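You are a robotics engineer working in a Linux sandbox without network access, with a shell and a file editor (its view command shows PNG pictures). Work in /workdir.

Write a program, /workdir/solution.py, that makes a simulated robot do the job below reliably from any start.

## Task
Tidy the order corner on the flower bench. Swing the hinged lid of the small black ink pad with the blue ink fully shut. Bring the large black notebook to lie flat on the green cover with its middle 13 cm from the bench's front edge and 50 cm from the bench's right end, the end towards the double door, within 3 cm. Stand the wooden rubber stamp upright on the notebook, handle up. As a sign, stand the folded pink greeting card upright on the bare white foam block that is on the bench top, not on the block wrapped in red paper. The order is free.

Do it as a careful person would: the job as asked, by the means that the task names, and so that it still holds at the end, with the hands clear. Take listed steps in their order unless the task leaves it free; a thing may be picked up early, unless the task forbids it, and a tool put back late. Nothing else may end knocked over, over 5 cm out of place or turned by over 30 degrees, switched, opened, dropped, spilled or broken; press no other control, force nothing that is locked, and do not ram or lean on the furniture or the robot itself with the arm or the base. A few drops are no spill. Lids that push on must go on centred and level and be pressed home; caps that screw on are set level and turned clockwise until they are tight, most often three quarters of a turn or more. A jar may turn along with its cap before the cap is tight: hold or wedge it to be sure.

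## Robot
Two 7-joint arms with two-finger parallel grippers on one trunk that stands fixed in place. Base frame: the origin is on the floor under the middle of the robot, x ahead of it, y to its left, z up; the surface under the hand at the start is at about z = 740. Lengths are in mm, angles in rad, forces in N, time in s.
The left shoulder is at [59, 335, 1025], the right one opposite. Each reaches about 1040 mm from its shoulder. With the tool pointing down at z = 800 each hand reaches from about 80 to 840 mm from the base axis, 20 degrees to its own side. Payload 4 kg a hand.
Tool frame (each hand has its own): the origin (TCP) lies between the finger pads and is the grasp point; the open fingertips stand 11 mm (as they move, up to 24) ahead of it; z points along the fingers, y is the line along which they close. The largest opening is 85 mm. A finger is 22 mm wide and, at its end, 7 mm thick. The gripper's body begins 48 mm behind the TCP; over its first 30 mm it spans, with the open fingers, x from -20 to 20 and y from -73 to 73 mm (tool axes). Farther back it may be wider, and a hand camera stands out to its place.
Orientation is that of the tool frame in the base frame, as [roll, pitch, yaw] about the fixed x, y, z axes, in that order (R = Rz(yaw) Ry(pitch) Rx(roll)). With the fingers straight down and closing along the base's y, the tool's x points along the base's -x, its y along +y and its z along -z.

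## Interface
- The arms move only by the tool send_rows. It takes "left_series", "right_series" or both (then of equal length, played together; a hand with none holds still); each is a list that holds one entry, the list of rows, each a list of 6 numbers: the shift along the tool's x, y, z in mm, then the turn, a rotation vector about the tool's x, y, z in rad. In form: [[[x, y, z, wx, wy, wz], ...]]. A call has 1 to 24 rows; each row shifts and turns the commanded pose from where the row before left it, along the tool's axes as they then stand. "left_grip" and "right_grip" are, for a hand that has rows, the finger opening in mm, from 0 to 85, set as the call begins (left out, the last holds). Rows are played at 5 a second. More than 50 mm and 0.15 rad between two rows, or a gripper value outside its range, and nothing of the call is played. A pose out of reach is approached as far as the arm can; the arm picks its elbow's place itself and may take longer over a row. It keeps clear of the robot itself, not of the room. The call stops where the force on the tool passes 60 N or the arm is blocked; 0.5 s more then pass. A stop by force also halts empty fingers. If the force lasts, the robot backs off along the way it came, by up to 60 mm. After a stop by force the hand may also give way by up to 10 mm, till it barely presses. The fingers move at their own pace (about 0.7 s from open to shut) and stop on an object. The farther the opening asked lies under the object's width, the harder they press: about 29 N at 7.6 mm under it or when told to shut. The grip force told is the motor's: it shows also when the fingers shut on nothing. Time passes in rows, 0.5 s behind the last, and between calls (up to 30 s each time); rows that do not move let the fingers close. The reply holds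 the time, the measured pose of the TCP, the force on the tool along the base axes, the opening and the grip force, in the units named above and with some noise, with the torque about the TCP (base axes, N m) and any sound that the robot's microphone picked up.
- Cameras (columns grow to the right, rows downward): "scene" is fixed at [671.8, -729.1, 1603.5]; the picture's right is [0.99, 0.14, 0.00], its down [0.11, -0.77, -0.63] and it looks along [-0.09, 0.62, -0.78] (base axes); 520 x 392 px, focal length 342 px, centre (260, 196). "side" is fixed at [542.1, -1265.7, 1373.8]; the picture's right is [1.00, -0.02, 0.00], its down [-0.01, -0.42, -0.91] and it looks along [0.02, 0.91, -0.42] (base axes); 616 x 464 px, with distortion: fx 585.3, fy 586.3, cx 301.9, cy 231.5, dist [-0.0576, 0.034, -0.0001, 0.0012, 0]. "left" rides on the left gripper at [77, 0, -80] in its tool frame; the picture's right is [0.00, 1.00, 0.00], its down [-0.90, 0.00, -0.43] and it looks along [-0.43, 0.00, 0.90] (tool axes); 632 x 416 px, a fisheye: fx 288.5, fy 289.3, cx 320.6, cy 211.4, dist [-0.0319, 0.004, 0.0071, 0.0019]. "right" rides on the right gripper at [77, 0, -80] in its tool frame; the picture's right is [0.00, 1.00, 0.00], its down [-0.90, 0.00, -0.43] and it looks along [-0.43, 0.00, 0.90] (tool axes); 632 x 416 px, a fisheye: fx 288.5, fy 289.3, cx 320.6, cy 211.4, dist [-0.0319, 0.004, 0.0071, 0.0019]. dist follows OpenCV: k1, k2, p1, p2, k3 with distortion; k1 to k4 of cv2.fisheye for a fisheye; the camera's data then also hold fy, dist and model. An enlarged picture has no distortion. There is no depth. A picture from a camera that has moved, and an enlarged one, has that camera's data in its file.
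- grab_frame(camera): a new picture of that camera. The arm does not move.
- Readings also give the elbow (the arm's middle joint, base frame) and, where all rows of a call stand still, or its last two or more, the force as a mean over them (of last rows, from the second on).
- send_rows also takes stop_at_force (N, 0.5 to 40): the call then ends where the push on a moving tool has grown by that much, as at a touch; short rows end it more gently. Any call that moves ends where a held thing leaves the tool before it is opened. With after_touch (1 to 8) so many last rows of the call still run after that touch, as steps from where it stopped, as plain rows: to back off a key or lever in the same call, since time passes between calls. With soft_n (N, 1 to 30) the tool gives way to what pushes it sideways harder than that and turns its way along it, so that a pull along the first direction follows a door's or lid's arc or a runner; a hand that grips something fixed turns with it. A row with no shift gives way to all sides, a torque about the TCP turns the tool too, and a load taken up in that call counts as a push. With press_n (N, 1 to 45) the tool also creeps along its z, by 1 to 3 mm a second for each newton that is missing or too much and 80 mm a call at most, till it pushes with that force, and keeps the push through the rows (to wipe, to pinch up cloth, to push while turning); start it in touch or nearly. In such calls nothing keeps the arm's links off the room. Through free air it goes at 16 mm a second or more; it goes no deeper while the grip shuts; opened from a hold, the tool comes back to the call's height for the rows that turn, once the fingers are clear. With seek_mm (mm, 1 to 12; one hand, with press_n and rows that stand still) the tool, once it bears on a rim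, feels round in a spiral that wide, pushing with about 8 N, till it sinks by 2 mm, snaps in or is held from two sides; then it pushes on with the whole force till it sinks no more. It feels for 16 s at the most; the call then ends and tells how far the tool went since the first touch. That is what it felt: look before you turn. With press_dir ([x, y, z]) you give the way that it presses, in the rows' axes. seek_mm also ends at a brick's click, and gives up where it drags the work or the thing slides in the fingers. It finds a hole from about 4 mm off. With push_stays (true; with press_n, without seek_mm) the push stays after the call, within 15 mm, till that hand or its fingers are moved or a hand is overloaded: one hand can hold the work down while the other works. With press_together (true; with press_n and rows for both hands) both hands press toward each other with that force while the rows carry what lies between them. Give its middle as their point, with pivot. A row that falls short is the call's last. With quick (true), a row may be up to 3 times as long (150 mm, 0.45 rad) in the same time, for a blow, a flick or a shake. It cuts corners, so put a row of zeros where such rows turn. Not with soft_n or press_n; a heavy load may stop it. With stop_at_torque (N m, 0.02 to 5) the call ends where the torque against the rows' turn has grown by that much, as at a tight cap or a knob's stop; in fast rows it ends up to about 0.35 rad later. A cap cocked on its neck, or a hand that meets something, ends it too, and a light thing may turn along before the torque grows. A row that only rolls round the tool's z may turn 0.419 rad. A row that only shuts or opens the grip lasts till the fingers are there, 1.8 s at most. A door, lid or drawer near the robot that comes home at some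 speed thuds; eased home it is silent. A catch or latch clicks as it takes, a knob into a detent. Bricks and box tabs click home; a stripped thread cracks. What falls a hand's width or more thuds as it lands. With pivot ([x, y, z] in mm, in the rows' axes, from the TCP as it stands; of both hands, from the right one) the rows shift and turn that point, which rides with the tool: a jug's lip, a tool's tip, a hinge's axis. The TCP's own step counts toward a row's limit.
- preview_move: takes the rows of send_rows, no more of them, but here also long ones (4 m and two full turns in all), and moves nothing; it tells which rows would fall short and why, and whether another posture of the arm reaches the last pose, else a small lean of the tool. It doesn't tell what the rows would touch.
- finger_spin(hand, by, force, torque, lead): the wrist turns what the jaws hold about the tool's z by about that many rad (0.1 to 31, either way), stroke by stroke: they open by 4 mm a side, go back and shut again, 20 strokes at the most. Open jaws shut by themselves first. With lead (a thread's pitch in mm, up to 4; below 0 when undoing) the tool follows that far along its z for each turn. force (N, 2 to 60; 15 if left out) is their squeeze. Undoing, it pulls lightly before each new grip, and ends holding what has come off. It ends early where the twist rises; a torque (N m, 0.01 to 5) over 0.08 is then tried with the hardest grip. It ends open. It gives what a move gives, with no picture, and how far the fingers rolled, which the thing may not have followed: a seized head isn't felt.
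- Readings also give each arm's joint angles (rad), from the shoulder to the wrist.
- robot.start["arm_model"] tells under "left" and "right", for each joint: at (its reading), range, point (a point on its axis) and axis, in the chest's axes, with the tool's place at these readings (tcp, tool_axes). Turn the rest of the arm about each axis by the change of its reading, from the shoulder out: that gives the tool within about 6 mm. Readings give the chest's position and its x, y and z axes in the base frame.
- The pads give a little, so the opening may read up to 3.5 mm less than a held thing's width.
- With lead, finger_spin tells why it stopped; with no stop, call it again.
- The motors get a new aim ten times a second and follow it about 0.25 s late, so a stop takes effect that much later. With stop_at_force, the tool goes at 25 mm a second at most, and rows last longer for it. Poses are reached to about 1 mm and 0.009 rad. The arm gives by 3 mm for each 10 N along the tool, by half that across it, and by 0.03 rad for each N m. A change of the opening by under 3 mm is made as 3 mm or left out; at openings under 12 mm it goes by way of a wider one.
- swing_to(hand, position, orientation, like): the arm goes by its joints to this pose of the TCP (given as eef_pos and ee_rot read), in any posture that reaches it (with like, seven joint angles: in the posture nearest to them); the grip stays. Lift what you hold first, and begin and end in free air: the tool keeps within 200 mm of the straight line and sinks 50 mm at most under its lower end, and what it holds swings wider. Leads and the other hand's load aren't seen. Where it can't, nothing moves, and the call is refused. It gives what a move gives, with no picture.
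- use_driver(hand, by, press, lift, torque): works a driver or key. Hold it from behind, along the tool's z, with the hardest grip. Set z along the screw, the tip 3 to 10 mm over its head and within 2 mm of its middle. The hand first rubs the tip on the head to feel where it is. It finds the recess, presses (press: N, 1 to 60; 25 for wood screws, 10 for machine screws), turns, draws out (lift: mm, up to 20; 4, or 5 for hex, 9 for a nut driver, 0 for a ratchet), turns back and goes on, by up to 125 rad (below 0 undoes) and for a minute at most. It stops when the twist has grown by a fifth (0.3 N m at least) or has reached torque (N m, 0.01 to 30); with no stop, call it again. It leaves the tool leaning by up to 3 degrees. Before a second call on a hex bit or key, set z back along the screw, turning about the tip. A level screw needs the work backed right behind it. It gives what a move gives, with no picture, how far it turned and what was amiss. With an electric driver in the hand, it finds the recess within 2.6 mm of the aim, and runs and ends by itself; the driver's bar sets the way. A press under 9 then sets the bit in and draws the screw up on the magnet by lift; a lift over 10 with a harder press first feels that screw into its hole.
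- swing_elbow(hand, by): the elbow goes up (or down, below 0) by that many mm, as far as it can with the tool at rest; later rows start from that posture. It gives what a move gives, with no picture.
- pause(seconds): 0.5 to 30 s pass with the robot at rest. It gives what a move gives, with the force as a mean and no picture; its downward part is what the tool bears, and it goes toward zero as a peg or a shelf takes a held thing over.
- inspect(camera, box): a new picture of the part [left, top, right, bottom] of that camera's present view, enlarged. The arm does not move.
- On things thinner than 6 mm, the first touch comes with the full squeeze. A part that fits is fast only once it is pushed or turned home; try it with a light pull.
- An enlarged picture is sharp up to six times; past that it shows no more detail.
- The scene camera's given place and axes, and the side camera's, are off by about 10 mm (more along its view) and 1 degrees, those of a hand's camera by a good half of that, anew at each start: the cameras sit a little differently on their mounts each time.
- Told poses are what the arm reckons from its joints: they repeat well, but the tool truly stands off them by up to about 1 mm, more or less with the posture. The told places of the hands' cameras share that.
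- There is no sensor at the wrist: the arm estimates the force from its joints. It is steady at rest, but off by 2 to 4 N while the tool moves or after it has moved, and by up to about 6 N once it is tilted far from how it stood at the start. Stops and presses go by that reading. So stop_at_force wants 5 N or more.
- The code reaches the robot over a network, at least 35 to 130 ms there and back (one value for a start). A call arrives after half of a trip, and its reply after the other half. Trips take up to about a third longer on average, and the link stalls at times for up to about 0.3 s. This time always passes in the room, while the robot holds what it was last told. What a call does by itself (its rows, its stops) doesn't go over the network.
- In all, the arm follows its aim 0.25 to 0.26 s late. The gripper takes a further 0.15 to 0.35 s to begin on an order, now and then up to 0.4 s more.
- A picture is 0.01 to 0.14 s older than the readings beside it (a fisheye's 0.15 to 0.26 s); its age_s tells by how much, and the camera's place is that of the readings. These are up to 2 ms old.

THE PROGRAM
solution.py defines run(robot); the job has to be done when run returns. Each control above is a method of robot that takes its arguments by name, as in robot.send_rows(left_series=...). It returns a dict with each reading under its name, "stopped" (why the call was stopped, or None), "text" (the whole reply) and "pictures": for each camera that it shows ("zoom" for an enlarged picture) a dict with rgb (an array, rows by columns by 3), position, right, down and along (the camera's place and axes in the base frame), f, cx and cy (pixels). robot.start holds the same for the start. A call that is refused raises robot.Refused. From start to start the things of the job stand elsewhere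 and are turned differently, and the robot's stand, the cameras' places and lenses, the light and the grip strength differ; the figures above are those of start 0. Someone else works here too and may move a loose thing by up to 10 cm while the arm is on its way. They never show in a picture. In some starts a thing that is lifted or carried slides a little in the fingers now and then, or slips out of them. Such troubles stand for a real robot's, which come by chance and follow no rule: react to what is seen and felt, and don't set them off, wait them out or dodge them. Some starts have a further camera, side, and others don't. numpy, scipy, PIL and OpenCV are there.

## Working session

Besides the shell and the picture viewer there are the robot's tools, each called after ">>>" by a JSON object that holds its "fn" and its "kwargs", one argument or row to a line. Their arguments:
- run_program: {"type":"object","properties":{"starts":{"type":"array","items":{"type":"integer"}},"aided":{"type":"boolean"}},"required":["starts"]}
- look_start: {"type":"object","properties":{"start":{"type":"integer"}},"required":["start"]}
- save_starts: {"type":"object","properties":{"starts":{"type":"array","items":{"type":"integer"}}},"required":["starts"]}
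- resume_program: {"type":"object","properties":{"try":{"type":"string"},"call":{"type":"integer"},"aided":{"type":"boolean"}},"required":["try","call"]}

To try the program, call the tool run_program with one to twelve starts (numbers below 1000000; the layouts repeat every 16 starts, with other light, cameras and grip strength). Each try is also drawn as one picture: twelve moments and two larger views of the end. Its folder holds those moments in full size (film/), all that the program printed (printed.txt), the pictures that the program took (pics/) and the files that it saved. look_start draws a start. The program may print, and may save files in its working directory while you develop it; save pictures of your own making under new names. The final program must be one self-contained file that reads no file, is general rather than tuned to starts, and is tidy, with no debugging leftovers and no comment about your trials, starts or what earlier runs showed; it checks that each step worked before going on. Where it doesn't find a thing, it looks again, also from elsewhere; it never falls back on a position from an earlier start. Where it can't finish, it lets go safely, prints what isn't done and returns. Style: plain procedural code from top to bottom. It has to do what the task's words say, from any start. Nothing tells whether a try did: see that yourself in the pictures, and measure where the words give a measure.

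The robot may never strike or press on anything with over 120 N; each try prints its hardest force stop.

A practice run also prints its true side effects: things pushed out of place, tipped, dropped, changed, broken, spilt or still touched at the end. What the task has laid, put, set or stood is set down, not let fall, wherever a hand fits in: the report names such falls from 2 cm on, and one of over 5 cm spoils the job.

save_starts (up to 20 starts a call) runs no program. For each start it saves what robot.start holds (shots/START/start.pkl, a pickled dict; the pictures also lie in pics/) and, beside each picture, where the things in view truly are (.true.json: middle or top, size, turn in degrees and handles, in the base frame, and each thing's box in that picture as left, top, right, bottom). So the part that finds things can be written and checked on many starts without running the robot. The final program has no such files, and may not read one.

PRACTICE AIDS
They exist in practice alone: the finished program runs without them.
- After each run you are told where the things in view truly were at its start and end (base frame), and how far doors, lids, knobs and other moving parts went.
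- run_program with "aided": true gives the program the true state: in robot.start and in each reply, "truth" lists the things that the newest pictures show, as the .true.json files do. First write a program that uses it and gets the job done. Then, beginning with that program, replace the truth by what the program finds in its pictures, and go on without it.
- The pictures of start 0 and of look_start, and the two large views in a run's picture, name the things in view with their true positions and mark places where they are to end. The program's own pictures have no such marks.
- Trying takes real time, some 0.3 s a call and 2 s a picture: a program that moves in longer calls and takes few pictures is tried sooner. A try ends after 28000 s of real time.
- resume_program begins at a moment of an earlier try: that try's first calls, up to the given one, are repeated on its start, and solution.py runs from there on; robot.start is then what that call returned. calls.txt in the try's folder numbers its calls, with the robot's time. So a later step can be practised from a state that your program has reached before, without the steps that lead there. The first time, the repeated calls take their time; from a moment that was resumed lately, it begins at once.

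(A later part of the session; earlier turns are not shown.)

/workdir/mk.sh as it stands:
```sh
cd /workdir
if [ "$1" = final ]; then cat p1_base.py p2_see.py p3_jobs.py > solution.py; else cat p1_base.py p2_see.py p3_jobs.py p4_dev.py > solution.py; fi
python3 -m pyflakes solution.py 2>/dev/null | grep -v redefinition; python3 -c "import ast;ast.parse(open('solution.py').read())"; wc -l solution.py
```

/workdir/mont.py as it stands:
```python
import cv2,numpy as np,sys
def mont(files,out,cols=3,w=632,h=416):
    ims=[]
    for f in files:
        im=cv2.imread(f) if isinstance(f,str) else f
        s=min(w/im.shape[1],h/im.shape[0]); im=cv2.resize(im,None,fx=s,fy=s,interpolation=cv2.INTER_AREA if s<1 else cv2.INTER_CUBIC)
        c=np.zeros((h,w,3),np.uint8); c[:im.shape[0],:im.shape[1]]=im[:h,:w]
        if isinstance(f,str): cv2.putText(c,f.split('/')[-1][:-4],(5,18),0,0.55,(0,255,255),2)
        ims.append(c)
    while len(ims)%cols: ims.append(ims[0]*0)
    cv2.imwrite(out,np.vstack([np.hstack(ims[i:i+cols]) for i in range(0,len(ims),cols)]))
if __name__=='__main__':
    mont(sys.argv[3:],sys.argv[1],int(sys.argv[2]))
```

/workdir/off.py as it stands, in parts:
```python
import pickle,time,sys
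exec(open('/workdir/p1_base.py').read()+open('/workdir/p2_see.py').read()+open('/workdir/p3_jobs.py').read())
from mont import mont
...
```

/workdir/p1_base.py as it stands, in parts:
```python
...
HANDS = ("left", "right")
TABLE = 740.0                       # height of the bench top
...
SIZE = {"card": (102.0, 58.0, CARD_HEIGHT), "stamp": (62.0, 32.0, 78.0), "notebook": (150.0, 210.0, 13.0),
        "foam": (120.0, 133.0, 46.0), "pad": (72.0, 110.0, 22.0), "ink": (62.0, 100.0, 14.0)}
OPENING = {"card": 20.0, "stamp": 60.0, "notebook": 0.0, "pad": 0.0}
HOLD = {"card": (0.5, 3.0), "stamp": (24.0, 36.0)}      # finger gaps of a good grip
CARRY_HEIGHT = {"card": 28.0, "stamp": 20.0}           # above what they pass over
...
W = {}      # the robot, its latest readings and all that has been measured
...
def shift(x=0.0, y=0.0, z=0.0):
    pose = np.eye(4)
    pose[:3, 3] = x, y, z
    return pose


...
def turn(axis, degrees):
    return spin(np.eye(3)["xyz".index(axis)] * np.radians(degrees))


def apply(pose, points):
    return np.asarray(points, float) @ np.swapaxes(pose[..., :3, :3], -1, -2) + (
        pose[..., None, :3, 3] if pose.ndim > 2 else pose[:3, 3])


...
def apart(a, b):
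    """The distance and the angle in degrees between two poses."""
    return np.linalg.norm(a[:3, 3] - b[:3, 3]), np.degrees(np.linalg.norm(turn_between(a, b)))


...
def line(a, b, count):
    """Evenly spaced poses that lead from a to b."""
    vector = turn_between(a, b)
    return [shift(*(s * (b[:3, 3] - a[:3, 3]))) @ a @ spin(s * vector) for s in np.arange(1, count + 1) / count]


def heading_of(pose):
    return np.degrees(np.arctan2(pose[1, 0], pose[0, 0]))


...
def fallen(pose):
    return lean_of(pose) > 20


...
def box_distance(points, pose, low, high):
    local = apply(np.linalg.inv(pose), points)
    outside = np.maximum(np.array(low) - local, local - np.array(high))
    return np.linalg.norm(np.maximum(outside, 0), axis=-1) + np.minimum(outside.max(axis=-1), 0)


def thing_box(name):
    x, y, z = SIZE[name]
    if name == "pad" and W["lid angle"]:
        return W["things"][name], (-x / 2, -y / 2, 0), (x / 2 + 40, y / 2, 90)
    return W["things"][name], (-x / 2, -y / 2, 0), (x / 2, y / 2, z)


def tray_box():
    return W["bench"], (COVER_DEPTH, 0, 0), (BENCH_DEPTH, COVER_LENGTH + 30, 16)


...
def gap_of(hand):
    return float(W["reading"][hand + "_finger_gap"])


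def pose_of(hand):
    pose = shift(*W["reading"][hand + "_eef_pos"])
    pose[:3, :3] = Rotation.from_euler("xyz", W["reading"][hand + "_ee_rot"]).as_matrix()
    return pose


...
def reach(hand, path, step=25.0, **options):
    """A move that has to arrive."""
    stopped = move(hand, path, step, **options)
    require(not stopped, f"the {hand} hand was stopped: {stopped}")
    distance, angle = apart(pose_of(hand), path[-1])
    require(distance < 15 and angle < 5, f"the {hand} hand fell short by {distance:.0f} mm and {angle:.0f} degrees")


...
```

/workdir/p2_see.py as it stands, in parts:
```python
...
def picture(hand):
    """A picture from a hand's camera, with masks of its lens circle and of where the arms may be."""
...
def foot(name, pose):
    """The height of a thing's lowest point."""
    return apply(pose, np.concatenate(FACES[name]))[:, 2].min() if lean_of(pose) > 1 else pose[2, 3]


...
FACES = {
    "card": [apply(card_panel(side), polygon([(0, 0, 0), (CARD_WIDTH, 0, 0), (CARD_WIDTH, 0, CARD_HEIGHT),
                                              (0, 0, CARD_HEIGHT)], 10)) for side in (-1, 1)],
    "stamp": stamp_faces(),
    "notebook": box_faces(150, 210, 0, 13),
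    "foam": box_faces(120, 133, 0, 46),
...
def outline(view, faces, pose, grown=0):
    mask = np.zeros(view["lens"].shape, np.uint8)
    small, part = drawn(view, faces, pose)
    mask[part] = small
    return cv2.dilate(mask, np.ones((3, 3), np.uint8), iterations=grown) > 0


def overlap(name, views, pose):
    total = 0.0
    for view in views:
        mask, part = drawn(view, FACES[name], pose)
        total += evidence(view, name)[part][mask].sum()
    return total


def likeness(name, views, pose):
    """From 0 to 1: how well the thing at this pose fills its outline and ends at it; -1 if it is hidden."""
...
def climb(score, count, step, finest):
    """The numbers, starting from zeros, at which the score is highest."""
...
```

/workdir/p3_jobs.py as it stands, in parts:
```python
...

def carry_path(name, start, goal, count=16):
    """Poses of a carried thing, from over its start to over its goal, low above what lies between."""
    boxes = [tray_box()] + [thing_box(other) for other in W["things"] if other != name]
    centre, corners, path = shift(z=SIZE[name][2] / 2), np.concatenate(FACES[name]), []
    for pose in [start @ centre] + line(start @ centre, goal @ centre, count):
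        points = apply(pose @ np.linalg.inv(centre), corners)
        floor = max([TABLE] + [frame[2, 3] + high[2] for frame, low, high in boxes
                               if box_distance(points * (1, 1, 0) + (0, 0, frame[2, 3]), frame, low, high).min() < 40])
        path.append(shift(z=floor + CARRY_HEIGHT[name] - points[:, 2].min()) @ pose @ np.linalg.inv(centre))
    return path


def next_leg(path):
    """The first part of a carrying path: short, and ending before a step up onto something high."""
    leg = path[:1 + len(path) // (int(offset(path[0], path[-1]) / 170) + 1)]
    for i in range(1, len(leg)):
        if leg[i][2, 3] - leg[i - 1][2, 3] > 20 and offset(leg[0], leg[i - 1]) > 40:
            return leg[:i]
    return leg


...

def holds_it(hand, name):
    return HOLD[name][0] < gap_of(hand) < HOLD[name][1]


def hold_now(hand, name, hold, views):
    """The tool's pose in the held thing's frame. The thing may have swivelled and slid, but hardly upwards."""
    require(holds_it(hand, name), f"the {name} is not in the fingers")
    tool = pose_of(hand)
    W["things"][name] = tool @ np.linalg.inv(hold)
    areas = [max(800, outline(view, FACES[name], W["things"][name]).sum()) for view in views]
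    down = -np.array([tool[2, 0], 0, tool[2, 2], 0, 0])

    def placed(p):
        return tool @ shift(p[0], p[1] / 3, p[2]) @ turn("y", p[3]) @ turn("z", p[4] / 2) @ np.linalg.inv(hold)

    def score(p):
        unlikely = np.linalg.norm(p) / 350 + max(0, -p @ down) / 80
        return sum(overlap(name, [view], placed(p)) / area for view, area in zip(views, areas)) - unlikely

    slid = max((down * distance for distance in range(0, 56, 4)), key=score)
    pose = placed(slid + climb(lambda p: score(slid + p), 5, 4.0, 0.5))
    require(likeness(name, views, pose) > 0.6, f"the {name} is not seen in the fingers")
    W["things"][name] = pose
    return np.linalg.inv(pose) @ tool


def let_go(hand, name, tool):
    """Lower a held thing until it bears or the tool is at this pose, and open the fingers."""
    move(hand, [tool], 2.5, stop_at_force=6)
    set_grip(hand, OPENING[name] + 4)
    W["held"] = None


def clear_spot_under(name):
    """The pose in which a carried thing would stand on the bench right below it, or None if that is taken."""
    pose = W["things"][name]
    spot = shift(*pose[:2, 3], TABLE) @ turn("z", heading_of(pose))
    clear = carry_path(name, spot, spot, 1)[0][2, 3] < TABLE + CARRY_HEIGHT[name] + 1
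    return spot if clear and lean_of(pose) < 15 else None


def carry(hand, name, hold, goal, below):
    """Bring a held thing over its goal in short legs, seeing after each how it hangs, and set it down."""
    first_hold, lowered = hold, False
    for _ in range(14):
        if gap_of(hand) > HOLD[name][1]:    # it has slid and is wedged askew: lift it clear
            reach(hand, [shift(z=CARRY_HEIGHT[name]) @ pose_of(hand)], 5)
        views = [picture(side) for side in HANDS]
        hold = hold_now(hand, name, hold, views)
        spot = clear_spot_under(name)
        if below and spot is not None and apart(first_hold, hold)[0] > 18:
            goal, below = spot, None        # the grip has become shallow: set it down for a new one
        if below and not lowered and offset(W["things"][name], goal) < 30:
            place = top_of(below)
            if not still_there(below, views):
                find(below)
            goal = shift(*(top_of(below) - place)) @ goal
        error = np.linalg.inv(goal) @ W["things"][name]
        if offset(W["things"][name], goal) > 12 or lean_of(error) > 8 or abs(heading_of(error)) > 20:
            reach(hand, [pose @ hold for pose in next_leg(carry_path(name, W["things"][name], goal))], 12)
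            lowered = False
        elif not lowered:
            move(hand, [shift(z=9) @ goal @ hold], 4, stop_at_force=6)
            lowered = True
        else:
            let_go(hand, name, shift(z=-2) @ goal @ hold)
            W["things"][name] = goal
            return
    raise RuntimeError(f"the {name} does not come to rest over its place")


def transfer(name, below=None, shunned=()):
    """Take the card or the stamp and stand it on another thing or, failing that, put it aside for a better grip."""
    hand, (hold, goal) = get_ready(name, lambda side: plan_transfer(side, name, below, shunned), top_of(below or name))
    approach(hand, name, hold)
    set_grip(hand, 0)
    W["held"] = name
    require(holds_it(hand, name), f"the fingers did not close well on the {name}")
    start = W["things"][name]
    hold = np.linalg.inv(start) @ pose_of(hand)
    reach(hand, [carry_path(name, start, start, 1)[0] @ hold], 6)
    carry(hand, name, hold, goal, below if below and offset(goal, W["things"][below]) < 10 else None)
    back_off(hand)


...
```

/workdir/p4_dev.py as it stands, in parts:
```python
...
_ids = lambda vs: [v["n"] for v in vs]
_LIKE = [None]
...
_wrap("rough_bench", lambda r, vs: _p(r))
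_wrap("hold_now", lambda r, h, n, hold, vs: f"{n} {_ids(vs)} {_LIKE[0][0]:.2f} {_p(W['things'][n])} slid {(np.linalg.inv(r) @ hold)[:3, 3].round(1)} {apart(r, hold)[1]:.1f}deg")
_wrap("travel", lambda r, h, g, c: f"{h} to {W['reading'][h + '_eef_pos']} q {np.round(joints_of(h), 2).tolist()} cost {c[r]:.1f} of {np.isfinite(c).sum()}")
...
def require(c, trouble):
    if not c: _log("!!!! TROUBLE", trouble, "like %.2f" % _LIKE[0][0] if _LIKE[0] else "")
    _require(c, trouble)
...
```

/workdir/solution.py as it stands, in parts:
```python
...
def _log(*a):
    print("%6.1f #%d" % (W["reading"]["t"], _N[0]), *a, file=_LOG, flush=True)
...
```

>>> {"fn": "run_program", "kwargs": {
  "starts": [251,241,240,216,229,211,228,235]
}}

```text
start 251: the program ran to its end; ended at 358 s after 210 calls; force stops 0; side effects: none; picture: runs/030_start251/film.png
truly, at the start (base frame, mm): ink pad lid middle [636.0, -260.0, 788.0], turned to 110.2 degrees (shut 0.0, open 150.0); notebook middle [524.0, 85.0, 746.0], turned -60.0 degrees; green bench cover top [512.0, -74.0, 740.0], turned -90.0 degrees; rubber stamp middle [540.0, -472.0, 779.0], turned 22.0 degrees; greeting card middle [430.0, 353.0, 814.0], turned -103.0 degrees; foam block middle [859.0, 276.0, 763.0], turned -54.0 degrees; ink pad middle [580.0, -260.0, 747.0], turned 0.0 degrees
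truly, at the end (base frame, mm): ink pad lid middle [579.0, -260.0, 760.0], turned to -0.0 degrees (shut 0.0, open 150.0); notebook middle [512.0, -27.0, 746.0], turned -53.0 degrees; green bench cover top [512.0, -74.0, 740.0], turned -90.0 degrees; rubber stamp middle [515.0, -26.0, 792.0], turned 32.0 degrees; greeting card middle [855.0, 265.0, 860.0], turned 167.0 degrees; foam block middle [860.0, 276.0, 763.0], turned -53.0 degrees; ink pad middle [579.0, -260.0, 747.0], turned 0.0 degrees
truly, parts that move: ink pad lid turns from 0 (shut) to 150 (open) degrees: 110.2 at the start, -0 to 110.2 on the way, -0 at the end; tool drawer slides from 0 (shut) to 300 (open) mm: 0 at the start, 0 to 0 on the way, 0 at the end; ribbon drawer slides from 0 (shut) to 300 (open) mm: 0 at the start, 0 to 0 on the way, 0 at the end
All done.
t=358 calls=210 pictures=76

start 241: the program ran to its end; ended at 330 s after 205 calls; force stops 0; side effects: none; picture: runs/030_start241/film.png
truly, at the start (base frame, mm): ink pad lid middle [636.0, -260.0, 788.0], turned to 110.2 degrees (shut 0.0, open 150.0); notebook middle [515.0, 41.0, 746.0], turned -60.0 degrees; green bench cover top [512.0, -74.0, 740.0], turned -90.0 degrees; rubber stamp middle [416.0, -221.0, 779.0], turned -23.0 degrees; greeting card middle [458.0, 361.0, 814.0], turned -50.0 degrees; foam block middle [859.0, 276.0, 763.0], turned -54.0 degrees; ink pad middle [580.0, -260.0, 747.0], turned 0.0 degrees
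truly, at the end (base frame, mm): ink pad lid middle [579.0, -260.0, 760.0], turned to -0.0 degrees (shut 0.0, open 150.0); notebook middle [512.0, -25.0, 746.0], turned -58.0 degrees; green bench cover top [512.0, -74.0, 740.0], turned -90.0 degrees; rubber stamp middle [514.0, -26.0, 792.0], turned -16.0 degrees; greeting card middle [864.0, 265.0, 860.0], turned -161.0 degrees; foam block middle [859.0, 276.0, 763.0], turned -54.0 degrees; ink pad middle [579.0, -260.0, 747.0], turned 0.0 degrees; strip of tape middle [396.0, 606.0, 740.0], its own corners [[366.0, 609.0, 740.0], [367.0, 597.0, 740.0], [427.0, 603.0, 740.0], [425.0, 615.0, 740.0]], 100% lying open
truly, parts that move: ink pad lid turns from 0 (shut) to 150 (open) degrees: 110.2 at the start, -0 to 110.2 on the way, -0 at the end; tool drawer slides from 0 (shut) to 300 (open) mm: 0 at the start, 0 to 0 on the way, 0 at the end; ribbon drawer slides from 0 (shut) to 300 (open) mm: 0 at the start, 0 to 0 on the way, 0 at the end
All done.
t=330 calls=205 pictures=72

start 240: the program ran to its end; ended at 435 s after 255 calls; force stops 0; side effects: none; picture: runs/030_start240/film.png
truly, at the start (base frame, mm): ink pad lid middle [636.0, -260.0, 788.0], turned to 110.2 degrees (shut 0.0, open 150.0); notebook middle [485.0, 197.0, 746.0], turned -60.0 degrees; green bench cover top [512.0, -74.0, 740.0], turned -90.0 degrees; rubber stamp middle [636.0, -507.0, 779.0], turned -19.0 degrees; greeting card middle [633.0, 514.0, 814.0], turned 17.0 degrees; foam block middle [859.0, 276.0, 763.0], turned -54.0 degrees; ink pad middle [580.0, -260.0, 747.0], turned 0.0 degrees
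truly, at the end (base frame, mm): ink pad lid middle [578.0, -260.0, 760.0], turned to -0.0 degrees (shut 0.0, open 150.0); notebook middle [509.0, -21.0, 746.0], turned -39.0 degrees; green bench cover top [512.0, -74.0, 740.0], turned -90.0 degrees; rubber stamp middle [511.0, -23.0, 792.0], turned -7.0 degrees; greeting card middle [854.0, 264.0, 860.0], turned 154.0 degrees; foam block middle [859.0, 276.0, 763.0], turned -54.0 degrees; ink pad middle [579.0, -260.0, 747.0], turned 0.0 degrees; strip of tape middle [396.0, 606.0, 740.0], its own corners [[366.0, 609.0, 740.0], [367.0, 597.0, 740.0], [427.0, 603.0, 740.0], [425.0, 615.0, 740.0]], 100% lying open
truly, parts that move: ink pad lid turns from 0 (shut) to 150 (open) degrees: 110.2 at the start, -0 to 110.2 on the way, -0 at the end; tool drawer slides from 0 (shut) to 300 (open) mm: 0 at the start, 0 to 0 on the way, 0 at the end; ribbon drawer slides from 0 (shut) to 300 (open) mm: 0 at the start, 0 to 0 on the way, 0 at the end
All done.
t=434 calls=255 pictures=93

start 216: the program ran to its end; ended at 418 s after 243 calls; force stops 0; side effects: none; picture: runs/030_start216/film.png
truly, at the start (base frame, mm): ink pad lid middle [636.0, -310.0, 788.0], turned to 110.2 degrees (shut 0.0, open 150.0); notebook middle [532.0, 135.0, 746.0], turned -60.0 degrees; green bench cover top [512.0, -124.0, 740.0], turned -90.0 degrees; rubber stamp middle [434.0, -259.0, 779.0], turned -112.0 degrees; greeting card middle [468.0, 384.0, 814.0], turned 103.0 degrees; foam block middle [859.0, 226.0, 763.0], turned -54.0 degrees; ink pad middle [580.0, -310.0, 747.0], turned 0.0 degrees; tool drawer middle [575.0, -248.0, 617.0], slid to 0.0 (shut 0.0, open 300.0); black paper offcut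 middle [807.0, -247.0, 744.0], its own corners [[733.0, -190.0, 756.0], [750.0, -305.0, 751.0], [875.0, -329.0, 741.0], [869.0, -165.0, 740.0]], 100% lying open; gold wrapping sheet middle [787.0, -423.0, 747.0], its own corners [[699.0, -351.0, 750.0], [715.0, -512.0, 740.0], [874.0, -498.0, 740.0], [860.0, -334.0, 740.0]], 100% lying open
truly, at the end (base frame, mm): ink pad lid middle [579.0, -310.0, 760.0], turned to -0.0 degrees (shut 0.0, open 150.0); notebook middle [509.0, -81.0, 746.0], turned -39.0 degrees; green bench cover top [512.0, -124.0, 740.0], turned -90.0 degrees; rubber stamp middle [512.0, -81.0, 792.0], turned -107.0 degrees; greeting card middle [849.0, 225.0, 860.0], turned 112.0 degrees; foam block middle [860.0, 226.0, 763.0], turned -54.0 degrees; ink pad middle [580.0, -310.0, 747.0], turned 0.0 degrees
truly, parts that move: ink pad lid turns from 0 (shut) to 150 (open) degrees: 110.2 at the start, -0 to 110.2 on the way, -0 at the end; tool drawer slides from 0 (shut) to 300 (open) mm: 0 at the start, 0 to 0 on the way, 0 at the end; ribbon drawer slides from 0 (shut) to 300 (open) mm: 0 at the start, 0 to 0 on the way, 0 at the end
All done.
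t=418 calls=243 pictures=82

start 229: the program ran to its end; ended at 440 s after 253 calls; force stops 0; side effects: none; picture: runs/030_start229/film.png
truly, at the start (base frame, mm): ink pad lid middle [636.0, -210.0, 788.0], turned to 110.2 degrees (shut 0.0, open 150.0); notebook middle [505.0, 233.0, 746.0], turned -60.0 degrees; green bench cover top [512.0, -24.0, 740.0], turned -90.0 degrees; rubber stamp middle [434.0, -191.0, 779.0], turned 65.0 degrees; greeting card middle [516.0, 567.0, 814.0], turned -124.0 degrees; foam block middle [859.0, 326.0, 763.0], turned -54.0 degrees; ink pad middle [580.0, -210.0, 747.0], turned 0.0 degrees; ribbon drawer middle [575.0, 395.0, 617.0], slid to 0.0 (shut 0.0, open 300.0)
truly, at the end (base frame, mm): ink pad lid middle [579.0, -210.0, 760.0], turned to -0.0 degrees (shut 0.0, open 150.0); notebook middle [511.0, 24.0, 746.0], turned -52.0 degrees; green bench cover top [512.0, -24.0, 740.0], turned -90.0 degrees; rubber stamp middle [512.0, 22.0, 792.0], turned 78.0 degrees; greeting card middle [866.0, 315.0, 860.0], turned -143.0 degrees; foam block middle [859.0, 326.0, 763.0], turned -53.0 degrees; ink pad middle [580.0, -210.0, 747.0], turned 0.0 degrees
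truly, parts that move: ink pad lid turns from 0 (shut) to 150 (open) degrees: 110.2 at the start, -0 to 110.2 on the way, -0 at the end; ribbon drawer slides from 0 (shut) to 300 (open) mm: 0 at the start, 0 to 0 on the way, 0 at the end; tool drawer slides from 0 (shut) to 300 (open) mm: 0 at the start, 0 to 0 on the way, 0 at the end
stand_card: the card is not seen in the fingers
All done.
t=440 calls=253 pictures=90

start 211: the program ran to its end; ended at 378 s after 215 calls; force stops 0; side effects: none; picture: runs/030_start211/film.png
truly, at the start (base frame, mm): ink pad lid middle [686.0, -310.0, 788.0], turned to 110.2 degrees (shut 0.0, open 150.0); notebook middle [532.0, 20.0, 746.0], turned -60.0 degrees; green bench cover top [562.0, -124.0, 740.0], turned -90.0 degrees; rubber stamp middle [707.0, -517.0, 779.0], turned 144.0 degrees; greeting card middle [616.0, 432.0, 814.0], turned 148.0 degrees; foam block middle [909.0, 226.0, 763.0], turned -54.0 degrees; ink pad middle [630.0, -310.0, 747.0], turned 0.0 degrees; tool drawer middle [625.0, -248.0, 617.0], slid to 0.0 (shut 0.0, open 300.0)
truly, at the end (base frame, mm): ink pad lid middle [629.0, -310.0, 760.0], turned to -0.0 degrees (shut 0.0, open 150.0); notebook middle [565.0, -74.0, 746.0], turned -60.0 degrees; green bench cover top [562.0, -124.0, 740.0], turned -90.0 degrees; rubber stamp middle [567.0, -78.0, 792.0], turned 138.0 degrees; greeting card middle [898.0, 219.0, 860.0], turned 137.0 degrees; foam block middle [909.0, 226.0, 763.0], turned -54.0 degrees; ink pad middle [629.0, -310.0, 747.0], turned 0.0 degrees
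truly, parts that move: ink pad lid turns from 0 (shut) to 150 (open) degrees: 110.2 at the start, -0 to 110.2 on the way, -0 at the end; tool drawer slides from 0 (shut) to 300 (open) mm: 0 at the start, 0 to 0 on the way, 0 at the end; ribbon drawer slides from 0 (shut) to 300 (open) mm: 0 at the start, 0 to 0 on the way, 0 at the end
All done.
t=378 calls=215 pictures=76

start 228: the program ran to its end; ended at 410 s after 234 calls; force stops 0; side effects: none; picture: runs/030_start228/film.png
truly, at the start (base frame, mm): ink pad lid middle [636.0, -260.0, 788.0], turned to 110.2 degrees (shut 0.0, open 150.0); notebook middle [477.0, 113.0, 746.0], turned -60.0 degrees; green bench cover top [512.0, -74.0, 740.0], turned -90.0 degrees; rubber stamp middle [606.0, -402.0, 779.0], turned 15.0 degrees; greeting card middle [441.0, 337.0, 814.0], turned -123.0 degrees; foam block middle [859.0, 276.0, 763.0], turned -54.0 degrees; ink pad middle [580.0, -260.0, 747.0], turned 0.0 degrees; black paper offcut middle [807.0, -197.0, 744.0], its own corners [[733.0, -140.0, 756.0], [750.0, -255.0, 751.0], [875.0, -279.0, 741.0], [869.0, -115.0, 740.0]], 100% lying open; tool drawer middle [575.0, -198.0, 617.0], slid to 0.0 (shut 0.0, open 300.0)
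truly, at the end (base frame, mm): ink pad lid middle [578.0, -260.0, 760.0], turned to -0.0 degrees (shut 0.0, open 150.0); notebook middle [511.0, -27.0, 746.0], turned -62.0 degrees; green bench cover top [512.0, -74.0, 740.0], turned -90.0 degrees; rubber stamp middle [513.0, -33.0, 792.0], turned 28.0 degrees; greeting card middle [851.0, 267.0, 860.0], turned 146.0 degrees; foam block middle [859.0, 276.0, 763.0], turned -54.0 degrees; ink pad middle [579.0, -260.0, 747.0], turned 0.0 degrees
truly, parts that move: ink pad lid turns from 0 (shut) to 150 (open) degrees: 110.2 at the start, -0 to 110.2 on the way, -0 at the end; tool drawer slides from 0 (shut) to 300 (open) mm: 0 at the start, 0 to 0 on the way, 0 at the end; ribbon drawer slides from 0 (shut) to 300 (open) mm: 0 at the start, 0 to 0 on the way, 0 at the end
lay_notebook: the notebook is not where it was
All done.
t=410 calls=234 pictures=83

start 235: the program ran to its end; ended at 367 s after 213 calls; force stops 0; side effects: none; picture: runs/030_start235/film.png
truly, at the start (base frame, mm): ink pad lid middle [636.0, -260.0, 788.0], turned to 110.2 degrees (shut 0.0, open 150.0); notebook middle [524.0, 85.0, 746.0], turned -60.0 degrees; green bench cover top [512.0, -74.0, 740.0], turned -90.0 degrees; rubber stamp middle [540.0, -472.0, 779.0], turned 22.0 degrees; greeting card middle [430.0, 353.0, 814.0], turned -103.0 degrees; foam block middle [859.0, 276.0, 763.0], turned -54.0 degrees; ink pad middle [580.0, -260.0, 747.0], turned 0.0 degrees; gold wrapping sheet middle [787.0, -373.0, 747.0], its own corners [[699.0, -301.0, 750.0], [715.0, -462.0, 740.0], [874.0, -448.0, 740.0], [860.0, -284.0, 740.0]], 100% lying open; tool drawer middle [575.0, -198.0, 617.0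], slid to 0.0 (shut 0.0, open 300.0)
truly, at the end (base frame, mm): ink pad lid middle [579.0, -260.0, 760.0], turned to -0.0 degrees (shut 0.0, open 150.0); notebook middle [514.0, -23.0, 746.0], turned -55.0 degrees; green bench cover top [512.0, -74.0, 740.0], turned -90.0 degrees; rubber stamp middle [518.0, -27.0, 792.0], turned 37.0 degrees; greeting card middle [857.0, 267.0, 860.0], turned 167.0 degrees; foam block middle [859.0, 276.0, 763.0], turned -54.0 degrees; ink pad middle [579.0, -260.0, 747.0], turned 0.0 degrees
truly, parts that move: ink pad lid turns from 0 (shut) to 150 (open) degrees: 110.2 at the start, -0 to 110.2 on the way, -0 at the end; tool drawer slides from 0 (shut) to 300 (open) mm: 0 at the start, 0 to 0 on the way, 0 at the end; ribbon drawer slides from 0 (shut) to 300 (open) mm: 0 at the start, 0 to 0 on the way, 0 at the end
All done.
t=366 calls=213 pictures=76
```

```bash
cd /workdir && cat > slides.py <<'E'
import glob,re,sys,numpy as np
for d in sorted(g for r in sys.argv[1:] for g in glob.glob(f'runs/{r}_*')):
    ev=[]
    for l in open(d+'/trace.txt'):
        m=re.search(r'hold_now (\w+) .*?\(([-\d. ]+) h.*slid \[([-\d. ]+)\] ([\d.]+)deg',l)
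        if m:
            s=np.linalg.norm([float(x) for x in m[3].split()]); p=[round(float(x)) for x in m[2].split()]
            ev.append(f'{m[1][0]}!{s:.0f}mm/{float(m[4]):.0f}d@{p}' if s>8 else m[1][0])
        elif 'left the tool' in l and 'TROUBLE' in l: ev.append('OUT')
        elif 'TROUBLE' in l and 'fingers' in l: ev.append('T:'+l.split('TROUBLE')[1].strip()[:30])
        elif 'get_ready card' in l or 'get_ready stamp' in l: ev.append('|')
    if any(len(e)>1 for e in ev): print(d[5:],' '.join(ev))
E
python3 slides.py 030; grep -B9 -A12 "TROUBLE the card is not seen" runs/030_start229/trace.txt | grep -v travel | cut -c1-160
```

```text
030_start228 | c c!27mm/1d@[563, 321, 741] c c c c | s s s s!16mm/1d@[514, -28, 756] s
030_start229 | c c T:the card is not seen in the fi | c c c c | s s s s
030_start241 | c c c!18mm/3d@[698, 299, 765] c!10mm/0d@[866, 278, 805] c | s s s s
030_start251 | c c c!25mm/0d@[708, 304, 759] c c | s s s s s s
 154.5 #76 still_there card [25, 26] True [0.98, 0.95] (510.9 579.6 740.0 h-108 l0) 
 157.0 #77    send_rows left 8 {'stop_at_force': 8} [523.6, 545.8, 862.0] F [-0.7, -1.9, 1.3] gap 19.6  
 157.0 #79 still_there card [27, 28] True [0.98, 0.96] (510.9 579.1 740.0 h-108 l0) 
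 159.3 #80    send_rows left 4 {'left_grip': 0.0} [523.7, 545.8, 862.2] F [-0.6, -1.8, 1.6] gap 1.2  
 161.2 #81    send_rows left 7 {} [523.4, 546.0, 890.2] F [-0.6, -0.5, -1.8] gap 1.2  
 161.2 #83 hold_now card [29, 30] 0.93 (512.9 576.4 769.4 h-108 l1) slid [-0.9  2.5 -2.2] 0.6deg 
 166.2 #84    send_rows left 18 {} [621.3, 465.8, 889.6] F [-2.9, 0.3, 1.1] gap 1.2  
 166.2 #86 hold_now card [31, 32] 0.97 (621.8 495.2 767.8 h-130 l2) slid [ 1.  -0.5  0.5] 2.0deg 
 171.1 #87    send_rows left 19 {} [728.8, 382.0, 905.5] F [-1.8, 1.1, -0.5] gap 2.8  
 171.1 #89 !!!! TROUBLE the card is not seen in the fingers like 0.58
 171.1 #89 attempt stand_card -> None [8.7s]
 174.7 #91    send_rows left 24 {'stop_at_force': 6} [729.7, 381.0, 895.1] F [-1.3, -1.2, 2.5] gap 2.8 STOP stopped in row 7 (left hand): the force on the tool 
 176.4 #92    send_rows left 4 {'left_grip': 24.0} [729.7, 381.7, 894.9] F [-1.6, 1.0, -0.3] gap 24.0  
 179.0 #93    send_rows left 10 {} [702.7, 358.0, 966.5] F [-0.1, 0.8, 0.1] gap 24.0  
 180.1 #94    send_rows left 3 {} [703.5, 358.1, 966.6] F [-0.2, 0.8, 1.2] gap 24.0  
 180.1 #94 attempt withdraw -> None 
 193.0 #98 still_there foam [35] True [1.0] (861.2 325.8 740.0 h125 l0) 
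 196.5 #101 still_there card [36] False [0.3] (742.4 410.7 740.0 h-154 l0) 
 210.8 #105 detect card [36, 37] rests1 0.67 (701.3 446.7 740.0 h41 l0) [2.0s]
```

```bash
cd /workdir && grep -A22 "#105 detect card" runs/030_start229/trace.txt | grep -v "travel\|send_rows" | cut -c1-160; OMP_NUM_THREADS=1 python3 off.py runs/030_start229 v/a.png raw:31 raw:33 card:34 raw:36 raw:37 raw:38
```

```text
 210.8 #105 detect card [36, 37] rests1 0.67 (701.3 446.7 740.0 h41 l0) [2.0s]
 210.8 #105 detect card [36, 37] rests2 1.00 (791.7 354.5 763.4 h-137 l90) [4.1s]
 219.1 #107 plan_transfer left card 31 ways [2.0s]
 229.2 #111 get_ready card left hold [ 30. -25.  76.] z [-0.96  0.27 -0.09] x [-0.08  0.02  1.  ] goal (863.6 329.0 786.0 h-127 l0) [2.4s]
 229.2 #113 still_there card [38, 39] True [1.0, 0.94] (688.1 462.7 764.4 h-135 l91) 
 234.5 #116 still_there card [40, 41] True [1.0, 0.94] (685.6 463.7 764.9 h-134 l91) 
 237.4 #119 still_there card [42, 43] True [1.0, 0.92] (686.1 463.7 764.9 h-135 l91) 
 240.0 #122 still_there card [44, 45] True [0.99, 0.91] (686.6 463.7 765.0 h-135 l92) 
 242.7 #125 still_there card [46, 47] True [0.97, 0.91] (686.6 463.7 765.0 h-135 l92) 
 248.4 #129 hold_now card [48, 49] 0.94 (687.9 464.5 833.2 h-136 l90) slid [-0.7 -1.7  0. ] 1.2deg 
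 251.8 #132 hold_now card [50, 51] 0.88 (762.9 405.8 831.4 h-136 l45) slid [-0.  -1.8 -0. ] 2.5deg 
 256.8 #135 hold_now card [52, 53] 0.98 (863.7 329.6 813.9 h-127 l1) slid [-0.   0.3  0.5] 0.6deg 
 256.8 #135 still_there foam [52, 53] False [0.0, 1.0] (861.2 325.8 740.0 h125 l0) 
card:34 0.35
```

View /workdir/v/a.png

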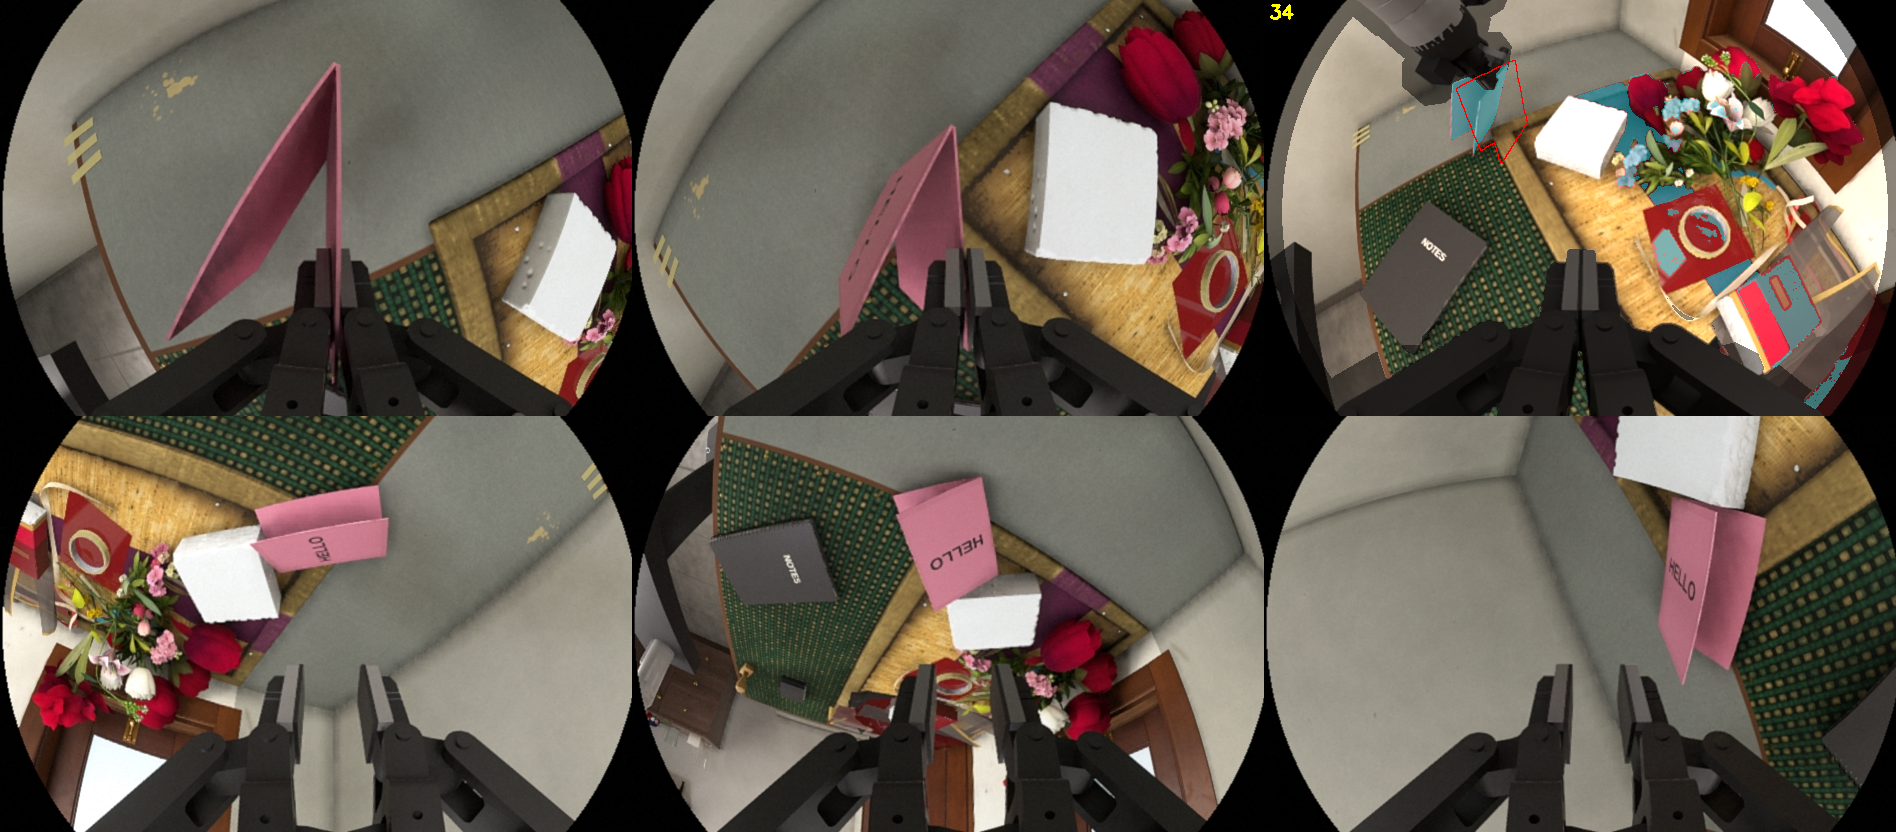

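```bash
cd /workdir && python3 - <<'E'
import pickle,glob,re,numpy as np
G={'card':[],'stamp':[]}
for d in glob.glob('runs/02[0189]_*')+glob.glob('runs/030_*'):
    last=None
    for l in open(d+'/trace.txt'):
        m=re.search(r'send_rows .* gap ([\d.]+)',l)
        if m: last=float(m[1])
        m=re.search(r'hold_now (\w+)',l)
        if m: G[m[1]].append(last)
for n,g in G.items(): print(n,len(g),np.percentile(g,[0,1,50,99,100]))
s=open('p3_jobs.py').read()
a=s.index('def carry_path('); b=s.index('def next_leg(')
s=s[:a]+'''def floor_under(name, pose, margin):
    """The height of the highest thing that is under a carried thing or within this margin of it."""
    shadow = apply(pose, np.concatenate(FACES[name])) * (1, 1, 0)
    boxes = [tray_box()] + [thing_box(other) for other in W["things"] if other != name]
    return max([TABLE] + [frame[2, 3] + high[2] for frame, low, high in boxes
                          if box_distance(shadow + (0, 0, frame[2, 3]), frame, low, high).min() < margin])


def carry_path(name, start, goal, count=16):
    """Poses of a carried thing, from over its start to over its goal, low above what lies between."""
    centre = shift(z=SIZE[name][2] / 2)
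    path = [start] + [pose @ np.linalg.inv(centre) for pose in line(start @ centre, goal @ centre, count)]
    return [shift(z=floor_under(name, pose, 40) + CARRY_HEIGHT[name] - foot(name, pose)) @ pose for pose in path]


'''+s[b:]
a=s.index('def holds_it('); b=s.index('def let_go(')
s=s[:a]+'''def hold_now(hand, name, hold, views):
    """The tool's pose in the held thing's frame, if that is seen. It may have swivelled and slid, hardly upwards."""
    require(gap_of(hand) > HOLD[name][0], f"the {name} is not in the fingers")
    tool = pose_of(hand)
    W["things"][name] = tool @ np.linalg.inv(hold)
    areas = [max(800, outline(view, FACES[name], W["things"][name]).sum()) for view in views]
    down = -np.array([tool[2, 0], 0, tool[2, 2], 0, 0])

    def placed(p):
        return tool @ shift(p[0], p[1] / 3, p[2]) @ turn("y", p[3]) @ turn("z", p[4] / 2) @ np.linalg.inv(hold)

    def score(p):
        unlikely = np.linalg.norm(p) / 350 + max(0, -p @ down) / 80
        return sum(overlap(name, [view], placed(p)) / area for view, area in zip(views, areas)) - unlikely

    slid = max((down * distance for distance in range(0, 56, 4)), key=score)
    pose = placed(slid + climb(lambda p: score(slid + p), 5, 4.0, 0.5))
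    if likeness(name, views, pose) < 0.6:
        return None
    W["things"][name] = pose
    return np.linalg.inv(pose) @ tool


def check_hold(hand, name, hold):
    """The present hold and the views that show it. A thing that has slid and caught on something is lifted clear."""
    wedged = gap_of(hand) > HOLD[name][1]
    for lifted in (wedged, True):
        if lifted:
            reach(hand, [shift(z=CARRY_HEIGHT[name]) @ pose_of(hand)], 5)
        views = [picture(side) for side in HANDS]
        seen = hold_now(hand, name, hold, views)
        if seen is not None:
            return seen, views
    raise RuntimeError(f"the {name} is not seen in the fingers")


'''+s[b:]
a=s.index('def clear_spot_under('); b=s.index('        if below and not lowered and offset')
s=s[:a]+'''def carry(hand, name, hold, goal, below):
    """Bring a held thing over its goal in short legs, seeing after each how it hangs, and set it down."""
    first_hold, lowered = hold, False
    for _ in range(14):
        hold, views = check_hold(hand, name, hold)
        spot = shift(*W["things"][name][:2, 3], TABLE) @ turn("z", heading_of(W["things"][name]))
        shallow = apart(first_hold, hold)[0] > 18 and not fallen(W["things"][name])
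        if below and shallow and floor_under(name, spot, 10) == TABLE:
            goal, below = spot, None        # set it down right here, for a new grip
'''+s[b:]
s=s.replace('''    require(holds_it(hand, name), f"the fingers did not close well on the {name}")''','''    require(HOLD[name][0] < gap_of(hand) < HOLD[name][1], f"the fingers did not close well on the {name}")''')
open('p3_jobs.py','w').write(s)
s=open('p4_dev.py').read()
s=s.replace('''lambda r, h, n, hold, vs: f"{n} {_ids(vs)} {_LIKE[0][0]:.2f} {_p''','''lambda r, h, n, hold, vs: f"UNSEEN {n} {_ids(vs)} {_LIKE[0][0]:.2f}" if r is None else f"{n} {_ids(vs)} {_LIKE[0][0]:.2f} {_p''')
open('p4_dev.py','w').write(s)
E
grep -n "holds_it" p*.py; sed -n '/^def foot/,/^def at_rest/p' p2_see.py
```

```text
card 295 [1.  1.  1.2 1.4 2. ]
stamp 280 [30.  30.7 31.2 31.6 31.7]
def foot(name, pose):
    """The height of a thing's lowest point."""
    return apply(pose, np.concatenate(FACES[name]))[:, 2].min() if lean_of(pose) > 1 else pose[2, 3]


def at_rest(name, tipped):
```

```bash
cd /workdir && sed -i 's/HOLD = {"card": (0.5, 3.0)/HOLD = {"card": (0.5, 2.2)/' p1_base.py && sh mk.sh && cat > p5_force.py <<'E'


# practice only: walk through the two recovery branches without a real slide
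import sys as _sys
_F = {"card": 0, "stamp": 0, "unseen": set()}
_apart = apart
def apart(a, b):
    f = _sys._getframe(1)
    if f.f_code.co_name == "carry":
        n = f.f_locals["name"]; _F[n] += 1
        if _F[n] in (2, 3) and f.f_locals["below"] and not _F.get(n + "done"):
            if floor_under(n, f.f_locals["spot"], 10) == TABLE: _F[n + "done"] = True; _log("FORCED shallow", n)
            return 25.0, 0.0
    return _apart(a, b)
_hold_now = hold_now
def hold_now(hand, name, hold, views):
    r = _hold_now(hand, name, hold, views)
    if _F[name] == 6 and name not in _F["unseen"]:
        _F["unseen"].add(name); _log("FORCED unseen", name); return None
    return r
E
cat p5_force.py >> solution.py; OMP_NUM_THREADS=1 timeout 500 python3 t_dry.py "range(0,24)" 2>&1 | tail -3 | cut -c1-200
```

```text
1412 solution.py
    raise self._value
KeyError: 'arms'
```

>>> {"fn": "run_program", "kwargs": {
  "starts": [229,249,237],
  "aided": true
}}

```text
start 229: the program ran to its end; ended at 411 s after 249 calls; force stops 0; side effects: none; picture: runs/031_start229/film.png
truly, at the start (base frame, mm): ink pad lid middle [636.0, -210.0, 788.0], turned to 110.2 degrees (shut 0.0, open 150.0); notebook middle [505.0, 233.0, 746.0], turned -60.0 degrees; green bench cover top [512.0, -24.0, 740.0], turned -90.0 degrees; rubber stamp middle [434.0, -191.0, 779.0], turned 65.0 degrees; greeting card middle [516.0, 567.0, 814.0], turned -124.0 degrees; foam block middle [859.0, 326.0, 763.0], turned -54.0 degrees; ink pad middle [580.0, -210.0, 747.0], turned 0.0 degrees; ribbon drawer middle [575.0, 395.0, 617.0], slid to 0.0 (shut 0.0, open 300.0)
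truly, at the end (base frame, mm): ink pad lid middle [579.0, -210.0, 760.0], turned to -0.0 degrees (shut 0.0, open 150.0); notebook middle [509.0, 29.0, 746.0], turned -42.0 degrees; green bench cover top [512.0, -24.0, 740.0], turned -90.0 degrees; rubber stamp middle [512.0, 27.0, 792.0], turned 84.0 degrees; greeting card middle [863.0, 314.0, 860.0], turned -156.0 degrees; foam block middle [859.0, 326.0, 763.0], turned -54.0 degrees; ink pad middle [580.0, -210.0, 747.0], turned 0.0 degrees
truly, parts that move: ink pad lid turns from 0 (shut) to 150 (open) degrees: 110.2 at the start, -0 to 110.2 on the way, -0 at the end; ribbon drawer slides from 0 (shut) to 300 (open) mm: 0 at the start, 0 to 0 on the way, 0 at the end; tool drawer slides from 0 (shut) to 300 (open) mm: 0 at the start, 0 to 0 on the way, 0 at the end
All done.
t=411 calls=249 pictures=91

start 249: the program ran to its end; ended at 601 s after 330 calls; force stops 0; side effects: none; picture: runs/031_start249/film.png
truly, at the start (base frame, mm): ink pad lid middle [586.0, -260.0, 788.0], turned to 110.2 degrees (shut 0.0, open 150.0); notebook middle [519.0, 29.0, 746.0], turned -60.0 degrees; green bench cover top [462.0, -74.0, 740.0], turned -90.0 degrees; rubber stamp middle [380.0, -396.0, 779.0], turned -83.0 degrees; greeting card middle [497.0, 500.0, 814.0], turned 114.0 degrees; foam block middle [809.0, 276.0, 763.0], turned -54.0 degrees; ink pad middle [530.0, -260.0, 747.0], turned 0.0 degrees
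truly, at the end (base frame, mm): ink pad lid middle [531.0, -260.0, 760.0], turned to -0.0 degrees (shut 0.0, open 150.0); notebook middle [463.0, -27.0, 746.0], turned -60.0 degrees; green bench cover top [462.0, -74.0, 740.0], turned -90.0 degrees; rubber stamp middle [467.0, -31.0, 792.0], turned -143.0 degrees; greeting card middle [799.0, 271.0, 860.0], turned 128.0 degrees; foam block middle [809.0, 276.0, 763.0], turned -54.0 degrees; ink pad middle [532.0, -260.0, 747.0], turned -1.0 degrees
truly, parts that move: ink pad lid turns from 0 (shut) to 150 (open) degrees: 110.2 at the start, -0 to 110.2 on the way, -0 at the end; tool drawer slides from 0 (shut) to 300 (open) mm: 0 at the start, 0 to 0 on the way, 0 at the end; ribbon drawer slides from 0 (shut) to 300 (open) mm: 0 at the start, 0 to 0 on the way, 0 at the end
stand_stamp: the right hand was stopped: stopped in row 9 (right hand): the held thing left the tool; the commanded pose is now the measured one
stand_stamp: the stamp is not seen in the fingers
All done.
t=601 calls=330 pictures=112

start 237: the program ran to its end; ended at 416 s after 251 calls; force stops 0; side effects: none; picture: runs/031_start237/film.png
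truly, at the start (base frame, mm): ink pad lid middle [636.0, -260.0, 788.0], turned to 110.2 degrees (shut 0.0, open 150.0); notebook middle [538.0, 69.0, 746.0], turned -60.0 degrees; green bench cover top [512.0, -74.0, 740.0], turned -90.0 degrees; rubber stamp middle [640.0, -359.0, 779.0], turned 146.0 degrees; greeting card middle [562.0, 493.0, 814.0], turned 71.0 degrees; foam block middle [859.0, 276.0, 763.0], turned -54.0 degrees; ink pad middle [580.0, -260.0, 747.0], turned 0.0 degrees
truly, at the end (base frame, mm): ink pad lid middle [579.0, -260.0, 760.0], turned to -0.0 degrees (shut 0.0, open 150.0); notebook middle [514.0, -26.0, 746.0], turned -47.0 degrees; green bench cover top [512.0, -74.0, 740.0], turned -90.0 degrees; rubber stamp middle [517.0, -26.0, 792.0], turned 139.0 degrees; greeting card middle [847.0, 273.0, 860.0], turned 115.0 degrees; foam block middle [859.0, 276.0, 763.0], turned -54.0 degrees; ink pad middle [579.0, -260.0, 747.0], turned 0.0 degrees; strip of tape middle [396.0, 606.0, 740.0], its own corners [[366.0, 609.0, 740.0], [367.0, 597.0, 740.0], [427.0, 603.0, 740.0], [425.0, 615.0, 740.0]], 100% lying open
truly, parts that move: ink pad lid turns from 0 (shut) to 150 (open) degrees: 110.2 at the start, -0 to 110.2 on the way, -0 at the end; tool drawer slides from 0 (shut) to 300 (open) mm: 0 at the start, 0 to 0 on the way, 0 at the end; ribbon drawer slides from 0 (shut) to 300 (open) mm: 0 at the start, 0 to 0 on the way, 0 at the end
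All done.
t=416 calls=251 pictures=92
```

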